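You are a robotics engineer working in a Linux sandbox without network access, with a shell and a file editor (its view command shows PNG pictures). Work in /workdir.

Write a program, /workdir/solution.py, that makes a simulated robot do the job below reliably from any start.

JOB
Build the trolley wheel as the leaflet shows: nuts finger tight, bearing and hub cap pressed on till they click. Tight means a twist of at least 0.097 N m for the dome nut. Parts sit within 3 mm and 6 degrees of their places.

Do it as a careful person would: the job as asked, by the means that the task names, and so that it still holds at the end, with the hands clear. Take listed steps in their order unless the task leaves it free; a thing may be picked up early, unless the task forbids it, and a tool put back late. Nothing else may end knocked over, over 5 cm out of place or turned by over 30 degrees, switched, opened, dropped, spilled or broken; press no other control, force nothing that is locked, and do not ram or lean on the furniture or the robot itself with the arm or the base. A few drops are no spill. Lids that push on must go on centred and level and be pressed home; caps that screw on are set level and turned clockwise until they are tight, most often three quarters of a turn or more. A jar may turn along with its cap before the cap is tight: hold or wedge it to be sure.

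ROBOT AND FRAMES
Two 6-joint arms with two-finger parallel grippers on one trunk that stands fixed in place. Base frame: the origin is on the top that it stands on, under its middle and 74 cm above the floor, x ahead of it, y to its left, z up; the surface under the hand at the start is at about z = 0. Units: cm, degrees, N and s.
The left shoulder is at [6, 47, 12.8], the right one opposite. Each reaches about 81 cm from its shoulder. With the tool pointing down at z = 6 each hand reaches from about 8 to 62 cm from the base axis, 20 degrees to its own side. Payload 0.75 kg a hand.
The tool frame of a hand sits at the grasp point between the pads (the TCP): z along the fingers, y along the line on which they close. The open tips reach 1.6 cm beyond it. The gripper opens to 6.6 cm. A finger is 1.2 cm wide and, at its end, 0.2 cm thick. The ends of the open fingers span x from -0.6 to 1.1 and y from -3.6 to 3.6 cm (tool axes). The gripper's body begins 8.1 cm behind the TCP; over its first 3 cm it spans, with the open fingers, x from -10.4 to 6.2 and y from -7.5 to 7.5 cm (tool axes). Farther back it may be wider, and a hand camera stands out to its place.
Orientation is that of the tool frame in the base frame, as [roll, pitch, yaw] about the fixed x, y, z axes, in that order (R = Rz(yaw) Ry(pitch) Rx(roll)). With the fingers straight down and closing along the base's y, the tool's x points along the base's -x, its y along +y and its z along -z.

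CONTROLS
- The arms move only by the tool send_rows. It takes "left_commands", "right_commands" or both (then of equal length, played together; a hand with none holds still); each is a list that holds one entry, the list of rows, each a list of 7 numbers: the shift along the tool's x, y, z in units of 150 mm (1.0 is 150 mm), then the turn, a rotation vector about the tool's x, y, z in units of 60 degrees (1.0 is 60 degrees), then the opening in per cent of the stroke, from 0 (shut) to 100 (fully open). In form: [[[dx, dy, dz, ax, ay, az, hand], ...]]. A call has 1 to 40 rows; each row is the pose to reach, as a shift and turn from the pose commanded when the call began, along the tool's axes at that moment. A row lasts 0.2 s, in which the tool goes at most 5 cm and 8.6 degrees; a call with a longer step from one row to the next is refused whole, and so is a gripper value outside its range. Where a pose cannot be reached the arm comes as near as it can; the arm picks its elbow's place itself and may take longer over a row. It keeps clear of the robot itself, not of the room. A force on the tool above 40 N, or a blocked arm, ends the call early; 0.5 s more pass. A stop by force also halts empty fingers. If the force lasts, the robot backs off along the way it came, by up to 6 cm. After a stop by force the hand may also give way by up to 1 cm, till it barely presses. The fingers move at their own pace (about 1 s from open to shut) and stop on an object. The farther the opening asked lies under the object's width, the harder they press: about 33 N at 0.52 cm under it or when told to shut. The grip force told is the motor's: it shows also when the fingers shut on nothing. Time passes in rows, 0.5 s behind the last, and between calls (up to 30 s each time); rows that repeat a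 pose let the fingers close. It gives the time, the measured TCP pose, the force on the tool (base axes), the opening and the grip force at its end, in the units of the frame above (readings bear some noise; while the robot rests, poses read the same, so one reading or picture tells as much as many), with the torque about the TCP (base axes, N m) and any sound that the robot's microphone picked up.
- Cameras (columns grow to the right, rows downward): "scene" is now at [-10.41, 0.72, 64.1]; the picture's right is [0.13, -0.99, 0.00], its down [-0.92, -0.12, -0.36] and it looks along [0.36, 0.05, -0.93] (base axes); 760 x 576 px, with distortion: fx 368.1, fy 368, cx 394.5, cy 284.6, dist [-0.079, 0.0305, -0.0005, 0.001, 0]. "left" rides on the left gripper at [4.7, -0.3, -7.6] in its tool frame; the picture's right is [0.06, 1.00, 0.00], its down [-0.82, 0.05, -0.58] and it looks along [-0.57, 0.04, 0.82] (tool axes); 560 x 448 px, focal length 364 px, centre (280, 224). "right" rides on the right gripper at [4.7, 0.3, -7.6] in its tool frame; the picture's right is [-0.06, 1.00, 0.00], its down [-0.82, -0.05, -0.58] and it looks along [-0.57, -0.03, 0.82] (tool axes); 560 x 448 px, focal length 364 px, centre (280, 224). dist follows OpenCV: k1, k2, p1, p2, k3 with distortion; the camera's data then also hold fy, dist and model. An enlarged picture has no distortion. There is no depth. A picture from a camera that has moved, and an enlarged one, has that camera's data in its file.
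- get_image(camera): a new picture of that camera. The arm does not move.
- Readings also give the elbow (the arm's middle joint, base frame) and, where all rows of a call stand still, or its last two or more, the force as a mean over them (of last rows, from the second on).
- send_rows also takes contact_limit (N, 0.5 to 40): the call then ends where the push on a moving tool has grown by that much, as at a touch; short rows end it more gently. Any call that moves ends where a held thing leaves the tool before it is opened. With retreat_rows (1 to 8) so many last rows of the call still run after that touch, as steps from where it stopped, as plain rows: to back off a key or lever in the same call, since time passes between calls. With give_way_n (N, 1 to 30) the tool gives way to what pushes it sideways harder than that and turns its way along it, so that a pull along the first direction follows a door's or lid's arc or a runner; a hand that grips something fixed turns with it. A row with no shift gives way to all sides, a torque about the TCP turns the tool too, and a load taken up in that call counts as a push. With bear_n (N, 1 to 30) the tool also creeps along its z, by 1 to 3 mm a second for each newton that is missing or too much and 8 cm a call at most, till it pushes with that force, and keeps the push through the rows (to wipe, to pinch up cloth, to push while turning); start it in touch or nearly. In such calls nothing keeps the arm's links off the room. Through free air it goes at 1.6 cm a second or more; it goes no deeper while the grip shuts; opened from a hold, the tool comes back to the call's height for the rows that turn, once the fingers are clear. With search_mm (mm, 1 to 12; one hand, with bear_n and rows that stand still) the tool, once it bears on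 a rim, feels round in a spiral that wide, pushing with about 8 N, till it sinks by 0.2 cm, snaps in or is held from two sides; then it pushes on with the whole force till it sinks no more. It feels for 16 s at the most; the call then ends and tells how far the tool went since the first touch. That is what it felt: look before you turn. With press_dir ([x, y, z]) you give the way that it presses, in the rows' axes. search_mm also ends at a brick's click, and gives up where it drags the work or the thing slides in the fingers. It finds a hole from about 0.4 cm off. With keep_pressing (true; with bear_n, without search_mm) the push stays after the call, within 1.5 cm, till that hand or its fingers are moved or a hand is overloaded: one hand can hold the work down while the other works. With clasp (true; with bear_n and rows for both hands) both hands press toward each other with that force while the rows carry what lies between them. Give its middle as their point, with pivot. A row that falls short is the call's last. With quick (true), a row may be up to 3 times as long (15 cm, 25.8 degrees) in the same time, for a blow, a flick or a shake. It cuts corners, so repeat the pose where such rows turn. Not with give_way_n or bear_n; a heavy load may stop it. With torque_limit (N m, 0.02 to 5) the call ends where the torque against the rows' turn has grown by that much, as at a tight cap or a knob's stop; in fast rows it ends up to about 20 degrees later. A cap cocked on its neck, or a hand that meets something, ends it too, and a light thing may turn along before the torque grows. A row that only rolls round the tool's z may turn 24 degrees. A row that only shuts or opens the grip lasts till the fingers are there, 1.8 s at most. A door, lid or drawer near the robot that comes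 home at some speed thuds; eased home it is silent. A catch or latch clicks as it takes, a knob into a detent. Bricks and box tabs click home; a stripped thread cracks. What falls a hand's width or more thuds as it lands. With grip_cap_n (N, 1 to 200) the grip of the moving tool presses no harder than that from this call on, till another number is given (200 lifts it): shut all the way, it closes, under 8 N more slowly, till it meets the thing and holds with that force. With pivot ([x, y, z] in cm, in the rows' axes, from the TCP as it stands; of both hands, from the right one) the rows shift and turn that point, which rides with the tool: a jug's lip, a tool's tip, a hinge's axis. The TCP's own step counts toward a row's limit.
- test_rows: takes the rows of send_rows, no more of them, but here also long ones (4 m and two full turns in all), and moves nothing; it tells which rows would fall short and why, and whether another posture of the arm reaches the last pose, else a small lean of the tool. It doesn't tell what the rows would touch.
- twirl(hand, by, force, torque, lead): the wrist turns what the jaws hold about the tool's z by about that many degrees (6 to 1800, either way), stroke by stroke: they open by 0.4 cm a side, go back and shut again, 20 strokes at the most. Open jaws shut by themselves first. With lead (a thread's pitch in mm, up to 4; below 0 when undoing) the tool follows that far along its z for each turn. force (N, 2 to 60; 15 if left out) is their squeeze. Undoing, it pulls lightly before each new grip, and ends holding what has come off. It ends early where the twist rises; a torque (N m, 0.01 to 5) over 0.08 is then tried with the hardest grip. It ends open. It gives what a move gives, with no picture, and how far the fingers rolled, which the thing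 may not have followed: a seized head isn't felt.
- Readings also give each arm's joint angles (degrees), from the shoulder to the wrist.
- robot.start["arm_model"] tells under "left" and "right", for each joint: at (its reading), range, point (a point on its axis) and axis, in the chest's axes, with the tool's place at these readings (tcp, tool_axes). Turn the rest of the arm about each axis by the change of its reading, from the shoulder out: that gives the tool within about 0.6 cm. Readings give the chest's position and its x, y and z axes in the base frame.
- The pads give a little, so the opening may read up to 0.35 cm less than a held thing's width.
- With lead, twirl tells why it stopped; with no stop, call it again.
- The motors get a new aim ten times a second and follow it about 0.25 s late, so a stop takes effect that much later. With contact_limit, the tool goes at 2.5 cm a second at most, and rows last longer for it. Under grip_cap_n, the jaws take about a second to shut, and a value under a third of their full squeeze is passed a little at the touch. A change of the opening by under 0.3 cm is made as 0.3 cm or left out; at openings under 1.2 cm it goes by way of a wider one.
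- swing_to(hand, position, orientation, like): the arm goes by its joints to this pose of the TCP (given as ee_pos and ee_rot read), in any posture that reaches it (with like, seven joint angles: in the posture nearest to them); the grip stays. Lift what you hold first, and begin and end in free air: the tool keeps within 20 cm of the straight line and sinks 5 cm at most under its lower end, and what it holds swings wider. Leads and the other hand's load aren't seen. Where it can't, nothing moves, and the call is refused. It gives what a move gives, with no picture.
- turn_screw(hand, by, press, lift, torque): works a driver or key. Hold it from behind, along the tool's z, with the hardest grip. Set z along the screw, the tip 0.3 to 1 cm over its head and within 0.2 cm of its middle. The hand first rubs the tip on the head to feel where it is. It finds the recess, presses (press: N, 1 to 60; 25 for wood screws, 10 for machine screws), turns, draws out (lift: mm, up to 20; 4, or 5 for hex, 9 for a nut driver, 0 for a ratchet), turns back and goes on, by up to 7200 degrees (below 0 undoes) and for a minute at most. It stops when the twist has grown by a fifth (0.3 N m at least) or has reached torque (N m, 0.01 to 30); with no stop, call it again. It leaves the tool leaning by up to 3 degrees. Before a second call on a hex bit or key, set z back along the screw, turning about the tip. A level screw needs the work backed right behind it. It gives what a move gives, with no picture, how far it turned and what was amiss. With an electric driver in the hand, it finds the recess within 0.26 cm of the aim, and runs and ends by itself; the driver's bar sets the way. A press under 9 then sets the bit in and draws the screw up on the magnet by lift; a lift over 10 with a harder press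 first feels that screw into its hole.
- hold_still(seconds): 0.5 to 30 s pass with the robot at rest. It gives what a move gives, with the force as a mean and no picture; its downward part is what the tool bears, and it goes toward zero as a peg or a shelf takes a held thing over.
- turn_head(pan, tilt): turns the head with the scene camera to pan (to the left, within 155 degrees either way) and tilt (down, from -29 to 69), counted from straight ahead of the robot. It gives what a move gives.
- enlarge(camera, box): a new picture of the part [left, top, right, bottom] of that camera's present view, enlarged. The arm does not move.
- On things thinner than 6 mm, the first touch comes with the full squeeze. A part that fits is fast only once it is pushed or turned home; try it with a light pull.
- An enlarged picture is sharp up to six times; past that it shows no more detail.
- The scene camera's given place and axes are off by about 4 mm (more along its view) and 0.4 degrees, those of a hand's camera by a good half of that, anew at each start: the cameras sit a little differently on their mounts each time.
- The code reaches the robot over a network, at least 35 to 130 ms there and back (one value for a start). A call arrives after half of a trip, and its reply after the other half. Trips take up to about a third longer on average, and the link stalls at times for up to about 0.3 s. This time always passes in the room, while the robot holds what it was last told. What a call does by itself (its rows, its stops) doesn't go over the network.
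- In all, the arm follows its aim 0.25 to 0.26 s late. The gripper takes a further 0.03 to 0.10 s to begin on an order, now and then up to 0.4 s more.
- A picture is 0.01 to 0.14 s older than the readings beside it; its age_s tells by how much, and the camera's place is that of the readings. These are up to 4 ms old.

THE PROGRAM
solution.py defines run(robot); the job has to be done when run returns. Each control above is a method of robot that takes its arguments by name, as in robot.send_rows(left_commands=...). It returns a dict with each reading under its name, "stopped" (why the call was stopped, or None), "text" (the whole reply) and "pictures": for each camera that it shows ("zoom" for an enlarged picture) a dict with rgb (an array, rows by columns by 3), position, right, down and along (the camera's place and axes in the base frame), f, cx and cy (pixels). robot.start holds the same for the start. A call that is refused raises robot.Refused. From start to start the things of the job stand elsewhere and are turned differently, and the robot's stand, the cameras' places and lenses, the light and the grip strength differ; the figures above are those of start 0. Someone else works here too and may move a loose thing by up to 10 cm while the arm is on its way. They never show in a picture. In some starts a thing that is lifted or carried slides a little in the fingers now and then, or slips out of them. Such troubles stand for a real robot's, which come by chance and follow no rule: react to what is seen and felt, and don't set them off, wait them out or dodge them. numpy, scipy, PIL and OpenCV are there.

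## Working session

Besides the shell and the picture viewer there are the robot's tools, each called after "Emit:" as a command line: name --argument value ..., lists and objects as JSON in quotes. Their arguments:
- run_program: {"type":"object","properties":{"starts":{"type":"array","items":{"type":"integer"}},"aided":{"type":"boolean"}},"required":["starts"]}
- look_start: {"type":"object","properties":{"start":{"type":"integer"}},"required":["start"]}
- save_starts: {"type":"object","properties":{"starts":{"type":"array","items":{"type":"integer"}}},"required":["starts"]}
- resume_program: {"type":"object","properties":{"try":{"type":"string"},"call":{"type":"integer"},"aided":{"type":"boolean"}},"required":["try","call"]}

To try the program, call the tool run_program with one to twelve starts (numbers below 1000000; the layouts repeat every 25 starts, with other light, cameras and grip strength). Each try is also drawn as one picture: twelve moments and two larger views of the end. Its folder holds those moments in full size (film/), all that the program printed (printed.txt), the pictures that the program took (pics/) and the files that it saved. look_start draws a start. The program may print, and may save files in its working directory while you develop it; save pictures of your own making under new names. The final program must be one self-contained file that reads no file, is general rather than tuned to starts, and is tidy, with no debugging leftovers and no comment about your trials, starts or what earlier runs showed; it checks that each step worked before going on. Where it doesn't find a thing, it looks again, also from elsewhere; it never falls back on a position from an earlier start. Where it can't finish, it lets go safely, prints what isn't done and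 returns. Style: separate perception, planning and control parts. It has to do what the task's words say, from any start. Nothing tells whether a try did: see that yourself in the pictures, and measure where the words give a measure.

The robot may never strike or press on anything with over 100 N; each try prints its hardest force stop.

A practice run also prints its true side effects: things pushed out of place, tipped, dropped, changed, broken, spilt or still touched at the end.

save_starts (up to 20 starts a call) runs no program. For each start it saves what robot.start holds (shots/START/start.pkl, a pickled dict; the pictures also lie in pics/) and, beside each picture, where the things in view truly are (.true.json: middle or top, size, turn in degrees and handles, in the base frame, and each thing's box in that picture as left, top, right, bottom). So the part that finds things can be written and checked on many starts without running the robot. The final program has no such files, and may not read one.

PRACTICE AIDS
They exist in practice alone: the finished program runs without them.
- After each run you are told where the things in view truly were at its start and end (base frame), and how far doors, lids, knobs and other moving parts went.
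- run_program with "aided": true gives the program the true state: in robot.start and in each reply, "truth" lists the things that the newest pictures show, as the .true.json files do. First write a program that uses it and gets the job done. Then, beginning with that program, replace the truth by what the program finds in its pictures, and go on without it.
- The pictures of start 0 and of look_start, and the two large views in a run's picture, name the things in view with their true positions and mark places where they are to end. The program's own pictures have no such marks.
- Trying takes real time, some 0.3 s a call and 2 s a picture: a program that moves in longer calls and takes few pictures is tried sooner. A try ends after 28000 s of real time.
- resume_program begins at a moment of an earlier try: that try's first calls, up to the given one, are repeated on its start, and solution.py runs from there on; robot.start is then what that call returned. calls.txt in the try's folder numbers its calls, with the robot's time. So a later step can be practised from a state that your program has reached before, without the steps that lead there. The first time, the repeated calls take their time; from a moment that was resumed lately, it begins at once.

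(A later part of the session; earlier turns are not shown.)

```bash
cd /workdir && wc -l src/* dev/*.py && cat src/a_base.py && cat src/g_arm.py
```

```text
   117 src/a_base.py
   233 src/b_edges.py
   178 src/c_parts.py
   141 src/d_find.py
    96 src/e_hand.py
    45 src/f_kin.py
   321 src/g_arm.py
    26 src/h_room.py
   324 src/j_bench.py
   318 src/k_build.py
     4 dev/allpics.py
    17 dev/base0.py
    14 dev/build.py
    18 dev/e1.py
    13 dev/e2.py
     8 dev/e3.py
     9 dev/e4.py
    37 dev/e5.py
    45 dev/fing.py
    38 dev/g1.py
    44 dev/geo.py
    31 dev/hough.py
    32 dev/lib.py
    12 dev/mont.py
    41 dev/x1.py
    36 dev/x2.py
     5 dev/x3.py
    22 dev/x4.py
    23 dev/x5.py
    10 dev/x6.py
     5 dev/x7.py
    11 dev/x8.py
     0 dev/xa.py
    12 dev/xh.py
    76 dev/z_dev.py
  2362 total
"""Builds the trolley wheel: tyre, outer rim half, four dome nuts, spacer tube, bearing, hub cap.

Lengths are in cm. A pose is a 4 x 4 matrix. The file has four parts: geometry, perception,
control and planning.
"""
import cv2
import numpy as np
from scipy.spatial.transform import Rotation

# ======================================================================================
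# Geometry
# ======================================================================================
UP = np.array([0.0, 0.0, 1.0])


def pose(position=(0, 0, 0), rotation=None):
    result = np.eye(4)
    result[:3, 3] = position
    if rotation is not None:
        result[:3, :3] = rotation
    return result


def turn(rotvec):
    return Rotation.from_rotvec(rotvec).as_matrix()


def turn_z(degrees):
    return turn([0, 0, np.radians(degrees)])


def turn_y(degrees):
    return turn([0, np.radians(degrees), 0])


def rotvec_of(rotation):
    return Rotation.from_matrix(rotation).as_rotvec()


def inverse(frame):
    return pose(-frame[:3, :3].T @ frame[:3, 3], frame[:3, :3].T)


def apply(frame, points):
    return np.asarray(points, float) @ frame[:3, :3].T + frame[:3, 3]


def nudge(step):
    """The pose for a small step: a shift followed by a rotation vector in radians."""
    return pose(step[:3], turn(step[3:]))


def difference(goal, now):
    """The shift and rotation vector from one pose to another, in the axes they are given in."""
    return np.r_[goal[:3, 3] - now[:3, 3], rotvec_of(goal[:3, :3] @ now[:3, :3].T)]


def raised(frame, height):
    return pose([0, 0, height]) @ frame


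def heading(vector):
    return float(np.degrees(np.arctan2(vector[1], vector[0])))


def direction(degrees):
    return np.array([np.cos(np.radians(degrees)), np.sin(np.radians(degrees)), 0.0])


def wrap(angle, period=360.0):
    return (angle + period / 2) % period - period / 2


def yaw_of(frame):
    return heading(frame[:3, 0])


def tilt_of(frame):
    return float(np.degrees(np.arccos(min(1.0, abs(frame[2, 2])))))


def flat_distance(a, b):
    return float(np.hypot(a[0] - b[0], a[1] - b[1]))


def standing(position, yaw=0.0):
    """The pose of a part that stands upright."""
    return pose(position, turn_z(yaw))


def pointing_down(position, facing, pitch=0.0):
    """The pose of a tool with its fingers down and its camera looking towards `facing`."""
    return pose(position, turn_z(facing) @ turn_y(pitch) @ np.diag([-1.0, 1.0, -1.0]))


def facing_of(tool):
    return heading(tool[:3, 1]) - 90.0


def spokes(count):
    angle = (np.arange(count) + 0.5) * 2 * np.pi / count
    return np.c_[np.cos(angle), np.sin(angle), np.zeros(count)]


def along_rays(points, eye, height):
    """Where the rays from `eye` through the points pass a height."""
    share = (height - eye[2]) / np.minimum(points[..., 2:] - eye[2], -1.0)
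    return eye + (points - eye) * share


def clearance(points, posts):
    """How far points stay outside upright cylinders (x, y, radius, bottom, top); below zero is inside one."""
    x, y, radius, bottom, top = np.array(posts, float).T[:, :, None]
    aside = np.hypot(points[:, 0] - x, points[:, 1] - y) - radius
    return float(np.maximum(aside, np.maximum(points[:, 2] - top, bottom - points[:, 2])).min())


# ======================================================================================
# Control: moving an arm whose joints are soft and stick
# ======================================================================================
FULL_OPENING = 6.6
TIP = 1.58                    # the fingertips lie this far beyond the tool's origin
MAST = np.array([-4.0, 0.0])  # where the mast passes the height of a travelling gripper
MAST_ROOM, BASE_ROOM = 17.0, 20.0
JOINT_STIFFNESS = np.array([4.0, 5.5])  # of shoulder and elbow, in N m per degree


class Failure(Exception):
    """A step that could not be done."""


class WheelLost(Failure):
    """The wheel has to be found anew."""


def take_picture(robot, camera, box=None):
    if box is None:
        return Picture(robot.get_image(camera=camera)["pictures"][camera])
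    return Picture(robot.enlarge(camera=camera, box=box)["pictures"]["zoom"])


def straight(start, goal, pace):
    """Poses on the straight way to `goal`, at most `pace` cm and 6 degrees apart."""
    step = difference(goal, start)
    count = int(np.ceil(max(np.linalg.norm(step[:3]) / pace, np.degrees(np.linalg.norm(step[3:])) / 6, 0.5)))
    return [pose(start[:3, 3] + step[:3] * k / count, turn(step[3:] * k / count) @ start[:3, :3])
            for k in range(1, count + 1)]


def away_from(position, centre, room):
    away = position[:2] - centre[:2]
    return np.r_[centre[:2] + away * max(1.0, room / np.linalg.norm(away)), position[2]]


def through(corners, pace):
    path = []
    for before, after in zip(corners, corners[1:]):
        if np.abs(difference(after, before)).max() > 1e-3:
            path += straight(before, after, pace)
    return path or corners[-1:]


class Arm:
    """One arm. Its goals are true poses of the tool; it turns them into commands that allow for the
    calibration and for how far each joint trails its command in either direction."""

    def __init__(self, robot, side):
        start = robot.start
        self.robot, self.side = robot, side
        self.chain = Chain(start["arm_model"][side], pose(start["chest position"], np.transpose(start["chest axes"])))
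        self.shoulder = self.chain.points[1]
        self.clockwise = np.sign(self.chain.axes[5] @ self.chain.tool[:3, 2])
        self.lens = Picture(start["pictures"][side])
        self.told_mount = inverse(self.chain.tool) @ self.lens.camera
        self.calibration = Calibration(self.chain, self.told_mount)
        self.camera_fitted = False
        self.extra_trail = {1: np.zeros(6), -1: np.zeros(6)}
        self.opening = FULL_OPENING
        self.aim = None           # the commanded joint angles; None when the robot has changed them
        self.read(start)

    # ---- readings ----
    def read(self, reply):
        self.reply = reply
        self.width = reply[self.side + "_width"]
        joints = np.radians(reply[self.side + "_joint angles"])[self.chain.used]
        rotation = Rotation.from_euler("xyz", reply[self.side + "_ee_rot"], degrees=True).as_matrix()
        angles = self.chain.solve(pose(reply[self.side + "_ee_pos"], rotation), joints)
        self.angles = joints if angles is None else angles
        return reply

    @property
    def tool(self):
        return self.calibration.tool(self.angles)

    @property
    def rolled(self):
        """How far the last joint is turned, in degrees, clockwise as seen along the fingers."""
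        return self.clockwise * float(np.degrees(self.angles[5]))

    def bearing(self, position):
        return heading(np.asarray(position)[:2] - self.shoulder[:2])

    def reach(self, position):
        return flat_distance(position, self.shoulder)

    def fit_camera(self):
        """Finds how the camera sits on the hand, from a picture of the open fingers."""
        fit = fit_fingers(take_picture(self.robot, self.side), self.told_mount, self.width)
        note("fingers", self.side, fit.share, difference(inverse(fit.place), self.told_mount))
        if fit.share > 0.75:
            self.calibration.given_mount, self.camera_fitted = inverse(fit.place), True

    def look(self, box=None):
        """A picture from the hand's camera, or a box of it enlarged, with its true pose and the fingers masked."""
        if not self.camera_fitted and self.width > FULL_OPENING - 0.2:
            self.fit_camera()
        picture = take_picture(self.robot, self.side, box)
        angles = self.chain.solve(picture.camera @ inverse(self.told_mount), self.angles)
        self.angles = self.angles if angles is None else angles
        picture.camera = self.tool @ self.calibration.mount()
        hide_fingers(picture, self.calibration.mount(), self.width)
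        return picture

    def look_at(self, point, radius):
        self.lens.camera = self.tool @ self.calibration.mount()
        return self.look(self.lens.box_round(point, radius))

    def viewpoint(self, target, facing, distance, pitch=0.0, angle=20.0):
        """The tool's pose from which the camera has `target` at a distance, `angle` degrees off the fingers."""
        rotation = pointing_down((0, 0, 0), facing, pitch)[:3, :3]
        return pose(target - rotation @ (self.told_mount[:3, 3] + distance * turn_y(-angle) @ UP), rotation)

    # ---- commands ----
    def trail(self, angles, way):
        """How far each joint's command must lead it while it turns in the direction `way`."""
        reach = self.reach(self.chain.forward(angles)[:3, 3])
        usual = ([0.2, 0.6 - 0.017 * reach, 0.1, 0.1, 0.1, 0.2] if way > 0 else
                 [-0.2, -0.05 * reach, -0.65, -0.1, -0.22, -0.2])
        return np.radians(usual) + self.extra_trail[way]

    def lead(self, force=None):
        """How far the command must lead each joint for the hand to bear down with a force. With none, it is
        the middle of the joints' play, where the hand stays and presses on nothing."""
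        lead = (self.trail(self.angles, 1) + self.trail(self.angles, -1)) / 2
        if force is not None:
            torques = -self.chain.jacobian(self.angles)[2, 1:3] * force / 100
            lead[1:3] = self.trail(self.angles, 1)[1:3] + np.radians(torques / JOINT_STIFFNESS)
        return lead

    def rows(self, aims, opening):
        """Rows that lead through the given commanded joint angles."""
        start = self.chain.forward(self.aim)
        poses = [self.chain.forward(aim) for aim in aims]
        return [self.row(inverse(start) @ each, opening) for each in poses]

    @staticmethod
    def row(step, opening):
        return [*map(float, step[:3, 3] / 15), *map(float, np.degrees(rotvec_of(step[:3, :3])) / 60),
                float(np.clip(100 * opening / FULL_OPENING, 0, 100))]

    def send(self, rows, **options):
        return self.read(self.robot.send_rows(**{self.side + "_commands": [rows]}, **options))

    def command(self, aims, **options):
        """Leads the joints' command through the given angles. Gives the robot's reply."""
        reply = self.send(self.rows(aims, self.opening), **options)
        self.aim = None if "short" in reply["text"] else self.angles if reply["stopped"] else aims[-1]
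        return reply

    def take_command(self):
        """Gives the arm a known command where it stands. Only for free air."""
        aim = self.angles + self.lead()
        goal = self.chain.forward(aim)
        like = np.zeros(7)
        like[self.chain.used] = np.degrees(aim)
        try:
            self.read(self.robot.swing_to(hand=self.side, position=goal[:3, 3].tolist(), like=like.tolist(),
                                          orientation=Rotation.from_matrix(goal[:3, :3]).as_euler("xyz", degrees=True).tolist()))
        except self.robot.Refused:
            self.read(self.robot.hold_still(seconds=0.5))
        self.aim = aim

    def plan(self, path):
        """The joint angles along a path of true poses, or None where one is out of reach."""
        angles, result = self.angles, []
        for goal in path:
            angles = self.calibration.angles_for(goal, angles)
            if angles is None or np.any(angles < self.chain.low + 0.05) or np.any(angles > self.chain.high - 0.05):
                return None
            result.append(angles)
        return result

    def follow(self, path, opening=None, free=True, **options):
        """Moves through a list of true poses, one row each. `free` says that nothing is touched on
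        the way, so that the move tells how far the joints trail."""
        if self.aim is None:
            self.take_command()
        self.opening = self.opening if opening is None else opening
        targets = self.plan(path)
        if targets is None:
            raise Failure("a pose is out of the %s arm's reach" % self.side)
        aims, before = [], self.angles
        lead, heading_of = self.aim - self.angles, np.zeros(6)
        for target in targets:
            step = target - before
            wanted = np.where(step > 0, self.trail(target, 1), self.trail(target, -1))
            change = (wanted - lead) * np.minimum(1, np.abs(step) / np.radians(0.08))
            lead = lead + change
            heading_of = np.where(heading_of * step > 0, heading_of + step, np.where(np.abs(step) > 2e-4, step, heading_of))
            if np.abs(change).max() > np.radians(0.5):
                aims.append(before + lead)
            aims.append(target + lead)
            before = target
        aims = self.within_row_limits(aims) + aims[-1:]
        for first in range(0, len(aims), 20):
            reply = self.command(aims[first:first + 20], **options)
            if reply["stopped"] or self.aim is None:
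                raise Failure("the %s arm was stopped: %s" % (self.side, reply["stopped"] or "it fell short"))
        note("moved", self.side, self.tool[:3, 3], difference(self.tool, path[-1])[:3], np.degrees(self.aim - self.angles), np.degrees(heading_of))
        if free:
            for way in (1, -1):
                error = self.aim - self.angles - self.trail(self.angles, way)
                self.extra_trail[way] += 0.5 * np.clip(error, -0.02, 0.02) * (heading_of * way > np.radians(0.25))

    def within_row_limits(self, aims):
        result, before = [], self.aim
        for aim in aims:
            step = difference(self.chain.forward(aim), self.chain.forward(before))
            count = int(np.ceil(max(np.linalg.norm(step[:3]) / 4.5, np.degrees(np.linalg.norm(step[3:])) / 8, 0.5)))
            result += [before + (aim - before) * k / count for k in range(1, count + 1)]
            before = aim
        return result

    def can_follow(self, path, opening, then=()):
        """Whether a path, and some further poses near its end, are in reach and clear of the robot itself."""
        targets = self.plan(path + list(then))
        if targets is None:
            return False
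        if self.aim is None:
            self.take_command()
        picked = np.unique(np.r_[np.linspace(0, len(path) - 1, 30).round(), len(path):len(targets)].astype(int))
        try:
            reply = self.robot.test_rows(**{self.side + "_commands": [self.rows([targets[k] for k in picked], opening)]})
        except self.robot.Refused:
            return False
        return "every row is in reach" in reply["text"]

    def move(self, goal, pace=2.5, **options):
        self.follow(straight(self.tool, goal, pace), **options)

    def lift(self, height, pace=1.0, **options):
        self.move(raised(self.tool, height), pace, **options)

    def settle(self, goal, tolerance=0.06, run_up=1.5, tries=6):
        """Comes to rest at `goal`, taking a run-up from above as often as the joints stick short of it."""
        side = np.cross(UP, direction(self.bearing(goal[:3, 3])))
        start = pose(run_up * (UP + 0.25 * side - 0.2 * np.cross(side, UP))) @ goal
        for _ in range(tries):
            self.move(start)
            self.follow(straight(start, goal, 0.5))
            miss = difference(self.tool, goal)
            if np.linalg.norm(miss[:2]) < tolerance and abs(miss[2]) < 2.5 * tolerance:
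                break

    def in_the_open(self, position):
        return away_from(away_from(position, MAST, MAST_ROOM), self.shoulder, BASE_ROOM)

    def route(self, goal, height):
        """A way to `goal`: up to `height`, across, clear of the mast and the arm's base, then down."""
        start = self.tool
        if flat_distance(start[:3, 3], goal[:3, 3]) < 6 and min(start[2, 3], goal[2, 3]) > height - 6 \
                and np.linalg.norm(difference(goal, start)[3:]) < np.radians(45):
            return straight(start, goal, 2.5)
        ends = [pose(np.r_[end[:2, 3], max(end[2, 3], height)], end[:3, :3]) for end in (start, goal)]
        places = [self.in_the_open(end[:3, 3]) for end in ends]
        twists = [wrap(facing_of(end) - self.bearing(end[:3, 3])) for end in ends]
        leans = [rotvec_of(turn_z(-facing_of(end)) @ end[:3, :3] @ np.diag([-1.0, 1.0, -1.0])) for end in ends]
        count = int(np.ceil(max(np.linalg.norm(places[1] - places[0]) / 2.5, abs(twists[1] - twists[0]) / 6, 1)))
        corners = [start, ends[0]]
        for share in np.arange(count + 1) / count:
            place, twist, lean = (first + share * (last - first) for first, last in (places, twists, leans))
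            place = self.in_the_open(place)
            corners.append(pose(place, turn_z(self.bearing(place) + twist) @ turn(lean) @ np.diag([-1.0, 1.0, -1.0])))
        return through(corners + [ends[1], goal], 3.0)

    def travel(self, goal, height=15.0, **options):
        self.follow(self.route(goal, height), **options)

    # ---- fingers and forces ----
    def grip(self, opening, **options):
        """Opens or shuts the fingers where the hand is."""
        self.opening = opening
        self.send([self.row(np.eye(4), opening)] * 2, **options)

    def holds(self, width):
        return self.opening == 0 and width - 0.45 < self.width < width + 0.3

    def back_off(self, distance):
        """Draws the hand back along its fingers, whatever its command has become."""
        count = int(np.ceil(distance))
        self.send([self.row(pose(-UP * distance * k / count), self.opening) for k in range(1, count + 1)])
        self.aim = None

    def seek(self, force, width):
        """Bears down and feels round in a spiral till what it holds sinks in."""
        self.send([self.row(np.eye(4), self.opening)] * 10, bear_n=force, search_mm=10 * width)
        self.aim = None

    def over(self, anchor):
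        """The pose `anchor`, but at the hand's present height and roll."""
        return pose(np.r_[anchor[:2, 3], self.tool[2, 3]], turn_z(facing_of(self.tool) - facing_of(anchor)) @ anchor[:3, :3])

    def angles_over(self, anchor):
        angles = self.calibration.angles_for(self.over(anchor), self.angles)
        if angles is None or self.aim is None:
            raise Failure("the %s hand has lost its place" % self.side)
        return angles

    def bear(self, anchor, force=None):
        """Presses straight down over `anchor`; with no force, lets up. Gives the robot's reply."""
        goal = self.angles_over(anchor) + self.lead(force)
        aims = self.within_row_limits([(self.aim + goal) / 2, goal])
        return self.command(aims + aims[-1:] * (1 if force is None else 3))

    def roll(self, anchor, degrees, pace, force=None):
        """Turns the hand clockwise about its fingers by `pace` degrees a row, bearing down with a force or none.
        Gives how many degrees the wrist then lags behind its command."""
        start = self.angles_over(anchor) + self.lead(force)
        start[5] = self.aim[5]
        count, stroke = int(np.ceil(abs(degrees) / pace)), np.eye(6)[5] * np.radians(degrees) * self.clockwise
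        aims = self.within_row_limits([start]) + [start + stroke * k / count for k in range(1, count + 1)]
        reply = self.command(aims + aims[-1:])
        if self.aim is None or reply["stopped"]:
            raise Failure("the %s hand could not turn: %s" % (self.side, reply["stopped"] or "it fell short"))
        return abs(np.degrees(self.aim[5] - self.angles[5]))
```

```bash
cd /workdir && cat src/k_build.py
```

```text
# ======================================================================================
# Planning: the steps of the leaflet
# ======================================================================================
PITCH = 0.125                                  # of the studs' thread
THREAD_START = 5.87                            # where a nut's underside rests before it is turned
RUN_PRESS, TIGHT_PRESS = 6.0, 12.0             # keep the hand on the nut, and the wheel from turning along
TIGHT_STEP = 12.0
TIGHT_LAG = 0.75                               # degrees that the wrist gives under 0.15 N m
NUT_OPENING = 2.0
SEATS = {TUBE: POCKET_FLOOR - TUBE_LENGTH, BEARING: POCKET_FLOOR, CAP: 5.4}
ATTEMPTS = 3


class Builder(Bench):
    def attempt(self, step, *arguments):
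        """Runs a step; after a failure it clears the hands and starts the step afresh."""
        self.shunned = []
        for attempt in range(ATTEMPTS):
            self.tried = []
            try:
                return step(*arguments)
            except Failure as failure:
                note("FAILURE", failure)
                if attempt == ATTEMPTS - 1:
                    raise
                self.shunned += self.tried[-1:]
                self.clear_hands()
                if isinstance(failure, WheelLost):
                    self.find_wheel()

    def prepare(self):
        self.find_wheel()
        for arm in sorted(self.arms, key=lambda arm: arm.reach(self.wheel[:3, 3])):
            self.calibrate(arm)
        self.survey()

    def make_room(self):
        """Shifts the studded half a little if the tyre would meet the mast or a loose part."""
        here, posts = self.wheel[:3, 3] * [1, 1, 0], self.obstacles(self.wheel[:3, 3])
        shifts = [distance * direction(angle) for distance in (0, 1.5, 2.5, 3.5) for angle in range(0, 360, 15)]
        shift = min(shifts, key=lambda shift: np.linalg.norm(shift)
                    + 5 * max(0.0, 11.0 - clearance((here + shift)[None], posts)))
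        if np.linalg.norm(shift) > 0:
            arm = self.arm_for(here)
            self.view(arm, here + 3 * UP, 22)
            self.sight_wheel(arm)
            self.grab(arm, STUDDED, self.wheel)
            self.wheel = pose(shift) @ self.wheel
            self.set_down(self.wheel[:3, 3], 0.0)

    # ---- the large parts, guided by the other hand's camera ----
    def watch(self, eye):
        """Places a hand so that it sees the wheel from the side, clear of the other hand."""
        target = apply(self.wheel, 4 * UP)
        views = [((38 - distance) / 4 + (pitch + 20) / 20, eye.viewpoint(target, eye.bearing(target), distance, pitch, angle))
                 for distance in (38, 34, 30) for pitch, angle in ((-20, 27), (-5, 40))]
        eye.travel(self.choose(eye, views, FULL_OPENING, 20)[0], 20, opening=FULL_OPENING)

    def carry_watched(self, hover, offset, tolerance):
        """Brings the load to `hover` above the table, centred on the wheel and turned by `offset` and some
        quarter turns against it. Gives the tool's pose for that."""
        load = self.load
        arm, kind, eye = load.arm, load.kind, self.other(load.arm)
        self.watch(eye)
        self.sight_wheel(eye)
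        goal = self.wheel[:3, 3] + hover * UP
        options = [(0, standing(goal + 2 * UP, yaw_of(self.wheel) + offset + yaw) @ inverse(load.held)) for yaw in range(0, 360, 90)]
        tool, = self.choose(arm, options, 0, carry_height(kind), leaving=goal)
        arm.travel(tool, carry_height(kind))
        expected, spread = load.pose, 3.0
        for _ in range(5):
            fit = locate(eye.look_at(apply(expected, 2.5 * UP), kind.radius + spread), kind, expected, spread, 8.0)
            if fit is None or not arm.holds(kind.width):
                raise Failure("the %s does not show in the hand" % kind.name)
            expected, spread = standing(goal, nearest_yaw(yaw_of(self.wheel), yaw_of(fit.pose), kind.symmetry)), 1.0
            miss = difference(expected, fit.pose)
            tool = pose(load.pose[:3, 3] + miss[:3], turn(miss[3:]) @ load.pose[:3, :3]) @ inverse(load.held)
            note("watched", miss[:3], np.degrees(miss[3:]))
            if np.linalg.norm(miss[:2]) < tolerance and abs(miss[2]) < 0.4 and np.linalg.norm(miss[3:]) < tolerance / 4:
                break
            arm.settle(tool, tolerance, 1.0, 3)
        return tool

    def fit_tyre(self):
        load = self.fetch(TYRE)
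        arm, eye = load.arm, self.other(load.arm)
        seat = raised(self.carry_watched(6.0, 45 - heading(inverse(load.held)[:3, 3]), 0.15), -5.55)
        arm.move(seat, 0.4, free=False)
        note("tyre down", difference(arm.tool, seat))
        if arm.tool[2, 3] - seat[2, 3] > 1.0:
            raise Failure("the tyre does not go down over the studded half")
        self.release(7.0)
        self.park(arm)
        fit = locate(eye.look_at(apply(self.wheel, 2.5 * UP), 11), TYRE, self.wheel, 1.0, 8.0)
        note(truth(self.robot, "trolley tyre"), truth(self.robot, "studded rim half"), self.wheel[:3, 3])
        self.stage, self.loose[TYRE] = TYRED, 0

    def fit_outer_half(self):
        arm = self.fetch(OUTER).arm
        seat = raised(self.carry_watched(STUD_TOP + 0.5, 0, 0.06), RIM_FACE - STUD_TOP - 0.5)
        for height in (2.6, 1.0, 0.0):
            arm.move(raised(seat, height), 0.25, free=False)
            note("outer down", height, difference(arm.tool, raised(seat, height)), arm.reply[arm.side + "_force"])
            if arm.tool[2, 3] - seat[2, 3] > height + 0.25:
                arm.seek(6, 0.3)
                note("searched", difference(arm.tool, seat))
                break
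        if arm.tool[2, 3] - seat[2, 3] > 0.6:
            raise Failure("the outer half does not go down over the studs")
        self.load = None
        arm.grip(OUTER.width + 1.0)
        arm.back_off(4)
        self.stage, self.loose[OUTER] = JOINED, 0
        self.park(arm)
        self.sight_wheel(self.other(arm))
        note(truth(self.robot, "outer rim half"), truth(self.robot, "studded rim half"), truth(self.robot, "trolley tyre"))

    # ---- the small parts, guided by the carrying hand's camera ----
    def check_load(self):
        """Measures how a small part sits in the fingers."""
        load = self.load
        if load is None:
            return
        fit = locate_held(load.arm.look_at(apply(load.pose, load.kind.height / 2 * UP), 2.6), load.kind, load.pose)
        if not load.arm.holds(load.kind.width):
            raise Failure("the %s has slipped out of the fingers" % load.kind.name)

    def measure_wheel_closely(self, arm):
        """Refines the wheel's pose from what shows of it beside the fingers."""
        picture = self.wheel_picture(arm, apply(self.wheel, FLANGE_TOP * UP), 7)
        fit = refine(picture, JOINED, self.wheel)
        if fit is None:
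            raise WheelLost("the wheel does not show beside the fingers")
        self.wheel = upright(fit.pose, STUD_TOP)

    def hover(self, arm, held, spot, facings, opening):
        """Brings the pose `held`, in the tool's frame, to a `spot` in the wheel's frame. `facings` are
        (cost, facing), also in the wheel's frame. Gives the tool's pose."""
        height = CARRY + held[2, 3]

        def tool_for(facing):
            return self.wheel @ standing(spot, facing) @ inverse(pose(held[:3, 3], np.diag([-1.0, 1.0, -1.0])))

        options = [(cost, tool_for(facing), facing) for cost, facing in facings]
        _, facing = self.choose(arm, options, max(opening, 2.0), height, 0, self.wheel[:3, 3])
        view = arm.viewpoint(apply(self.wheel, FLANGE_TOP * UP), yaw_of(self.wheel) + facing, 20, angle=18)
        arm.travel(raised(view, max(0.0, height - view[2, 3])), height, opening=opening)
        self.check_load()
        self.sight_wheel(arm)
        arm.travel(raised(tool_for(facing), 1.5), 0)
        for _ in range(5):
            arm.settle(tool_for(facing), 0.05, 1.2, 3)
            self.measure_wheel_closely(arm)
            miss = difference(tool_for(facing), arm.tool)
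            note("hover miss", miss[:3], np.degrees(miss[3:]), self.load and true_miss(self.robot, self.load.kind, spot))
            if np.linalg.norm(miss[:2]) < 0.07:
                break
        self.check_load()
        return tool_for(facing)

    def bring_over(self, spot, facings):
        return self.hover(self.load.arm, self.load.held, spot, facings, 0)

    def height_of(self, arm, kind, seat, most):
        """How far a small part on the wheel stands over its `seat` (wheel's frame), or None if it is not there."""
        middle = seat + (TOPS[kind][1] + most / 2) * UP
        self.view(arm, apply(self.wheel, middle), 17, height=12, angle=30)
        self.sight_wheel(arm)
        return height_over_seat(arm.look_at(apply(self.wheel, middle), 2.5), kind, self.wheel @ pose(seat), most)

    def roll_window(self, arm):
        """The range of the hand's roll, in degrees, over which it can turn where it is."""
        ends = []
        for way in (-1, 1):
            for end in way * np.arange(152, -150, -30):
                path = [arm.tool @ pose(rotation=turn_z(angle - arm.rolled)) for angle in np.linspace(arm.rolled, end, 30)]
                if crowding(path[-1], 0, MAST_POSTS) < 1.5 and arm.can_follow(path, arm.opening):
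                    break
            ends.append(float(end))
        if ends[1] - ends[0] < 120:
            raise Failure("the hand has no room to turn the nut")
        return ends

    def regrip(self, arm, anchor, low, height):
        """Opens, turns back by as many flats as there is room for, and shuts on a nut that stands `height` over
        the flange. Gives the wrist's lag when it turns freely."""
        arm.bear(anchor)
        arm.grip(NUT_OPENING)
        lag = arm.roll(anchor, -60 * ((arm.rolled - low + 2) // 60), 20)
        for _ in range(3):
            miss = arm.tool[2, 3] - TIP - (self.wheel[2, 3] + FLANGE_TOP + height + 0.35)
            note("regrip", miss, difference(arm.tool, anchor)[:2], lag)
            if abs(miss) < 0.17:
                break
            arm.settle(raised(arm.over(anchor), -miss), 0.06, 0.8, 2)
        arm.grip(0)
        if not arm.holds(NUT.width):
            raise Failure("the nut is not between the fingers")
        return lag

    def run_down(self, arm, anchor, window, height):
        """Turns a nut down by `height`, stroke by stroke."""
        while height > 0.005:
            if window[1] - arm.rolled < 30:
                self.regrip(arm, anchor, window[0], height)
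            stroke = min(window[1] - arm.rolled, 360 * height / PITCH)
            arm.roll(anchor, stroke, 20, RUN_PRESS)
            height -= PITCH * stroke / 360
            note("stroke", round(stroke), height, arm.tool[2, 3] - TIP - self.wheel[2, 3] - FLANGE_TOP, arm.width, true_nut(self.robot, anchor))

    def tighten(self, arm, anchor, window, most):
        """Turns a nut on in short steps, by `most` degrees at most, till it resists: till its corners start to
        prise the fingers apart, which takes about 0.2 N m, or the wrist keeps lagging."""
        for step in range(int(most / TIGHT_STEP)):
            tips = arm.tool[2, 3] - TIP - self.wheel[2, 3] - FLANGE_TOP
            if step == 0 or window[1] - arm.rolled < TIGHT_STEP or tips < 0.1:
                free_lag = max(0.35, self.regrip(arm, anchor, window[0], 0.0))
                narrowest, strained = arm.width, 0
            lag = arm.roll(anchor, TIGHT_STEP, 6, TIGHT_PRESS)
            narrowest, strained = min(narrowest, arm.width), strained + 1 if lag > free_lag + TIGHT_LAG else 0
            note("step", lag, tips, arm.width, arm.reply[arm.side + "_grip_force"], true_nut(self.robot, anchor))
            if arm.width > narrowest + 0.015 or strained == 3:
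                return
        raise Failure("the nut does not get tight")

    def start_nut(self, stud, facings):
        """Sets a nut on a stud. Gives the arm, the tool's pose and how far the nut can be turned down freely."""
        arm = self.fetch(NUT).arm
        tool = raised(self.bring_over(STUD_PLACES[stud] + (THREAD_START + 0.45) * UP, facings), -0.55)
        arm.move(tool, 0.15, free=False)
        note("nut down", difference(arm.tool, tool), arm.rolled, true_nut(self.robot, tool))
        self.load, self.nuts[stud] = None, False
        self.loose[NUT] -= 1
        return arm, tool, THREAD_START - FLANGE_TOP

    def resume_nut(self, stud, facings):
        """Takes hold of a nut that is on a stud already. Gives the same as start_nut."""
        arm, seat = self.arm_for(apply(self.wheel, STUD_PLACES[stud])), STUD_PLACES[stud] + FLANGE_TOP * UP
        height = self.height_of(arm, NUT, seat, 0.8)
        if height is None:
            del self.nuts[stud]
            self.loose[NUT] += 1
            raise Failure("the nut has come off its stud")
        held = inverse(grasp_of(NUT, np.eye(4), 0))
        tool = raised(self.hover(arm, held, seat + (max(height, 0) + 1.8) * UP, facings, NUT_OPENING), -1.75)
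        arm.move(tool, 0.3, free=False)
        arm.grip(0)
        if not arm.holds(NUT.width):
            raise Failure("the nut is not between the fingers")
        return arm, tool, height - 0.15

    def fit_nut(self, stud):
        facings = [(abs(aside) / 90, 90 * stud + aside) for aside in range(-180, 180, 15)]
        resumed = stud in self.nuts
        arm, tool, height = (self.resume_nut if resumed else self.start_nut)(stud, facings)
        window = self.roll_window(arm)
        self.run_down(arm, tool, window, height)
        self.tighten(arm, tool, window, 900 if resumed else 300)
        arm.bear(tool)
        arm.grip(NUT_OPENING)
        arm.lift(3.0, free=False)
        height = self.height_of(arm, NUT, STUD_PLACES[stud] + FLANGE_TOP * UP, 0.8)
        note(true_nut(self.robot, tool))
        if height is None or height > 0.25:
            raise Failure("the nut is not down on the flange")
        self.nuts[stud] = True

    def bring_to_hub(self, kind, height):
        self.fetch(kind)
        return self.bring_over(height * UP, [(0, facing) for facing in range(45, 360, 90)])

    def press_home(self, arm, kind, tool, spread):
        """Presses a part on the hub down with both fingertips, harder and harder till it clicks."""
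        anchor = pointing_down((0, 0, 0), facing_of(tool))
        anchor = pose(apply(self.wheel, (BOSS_TOP + kind.height + 0.4) * UP)) @ anchor @ pose([-PAD, 0, -TIP])
        arm.move(raised(anchor, 1.0), 1.0)
        arm.grip(spread)
        arm.settle(anchor, 0.07, 1.0, 3)
        arm.lift(-0.6, 0.3, free=False)
        for force in (5, 5, 10, 10, 15, 20, 25, 28, 28):
            reply = arm.bear(anchor, force)
            note("press", force, arm.tool[2, 3] - TIP - self.wheel[2, 3], reply[arm.side + "_force"], true_miss(self.robot, kind, UP * 0))
            if "click" in reply["text"] or reply["stopped"]:
                break
        arm.bear(anchor)
        arm.lift(3.0, free=False)

    def fit_tube(self):
        tool = self.bring_to_hub(TUBE, POCKET_FLOOR + 0.35)
        arm = self.load.arm
        for depth in (1.0, POCKET_FLOOR + 0.35 + TUBE.tips - BOSS_TOP - 0.25):
            arm.move(raised(tool, -depth), 0.2, free=False)
            note("tube down", difference(arm.tool, raised(tool, -depth)), true_miss(self.robot, TUBE, UP * 0))
            if arm.tool[2, 3] - tool[2, 3] + depth > 0.35:
                arm.seek(5, 0.3)
                break
        self.load, self.loose[TUBE] = None, 0
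        arm.grip(TUBE.width + 0.9)
        arm.back_off(3)
        self.height_of(arm, TUBE, SEATS[TUBE] * UP, 2.5)
        note(true_miss(self.robot, TUBE, UP * 0))

    def fit_pressed(self, kind, spread):
        tool = self.bring_to_hub(kind, BOSS_TOP + 0.3)
        arm = self.load.arm
        arm.move(raised(tool, -0.6), 0.15, free=False)
        note("set on", difference(arm.tool, tool), true_miss(self.robot, kind, UP * 0))
        for force in (4, 8):
            arm.bear(tool, force)
            note("started", difference(arm.tool, tool), true_miss(self.robot, kind, UP * 0))
        arm.bear(tool)
        self.loose[kind] = 0
        self.release(1.0)
        self.press_home(arm, kind, tool, spread)
        self.height_of(arm, kind, SEATS[kind] * UP, 1.2)
        note(true_miss(self.robot, kind, UP * 0))
```

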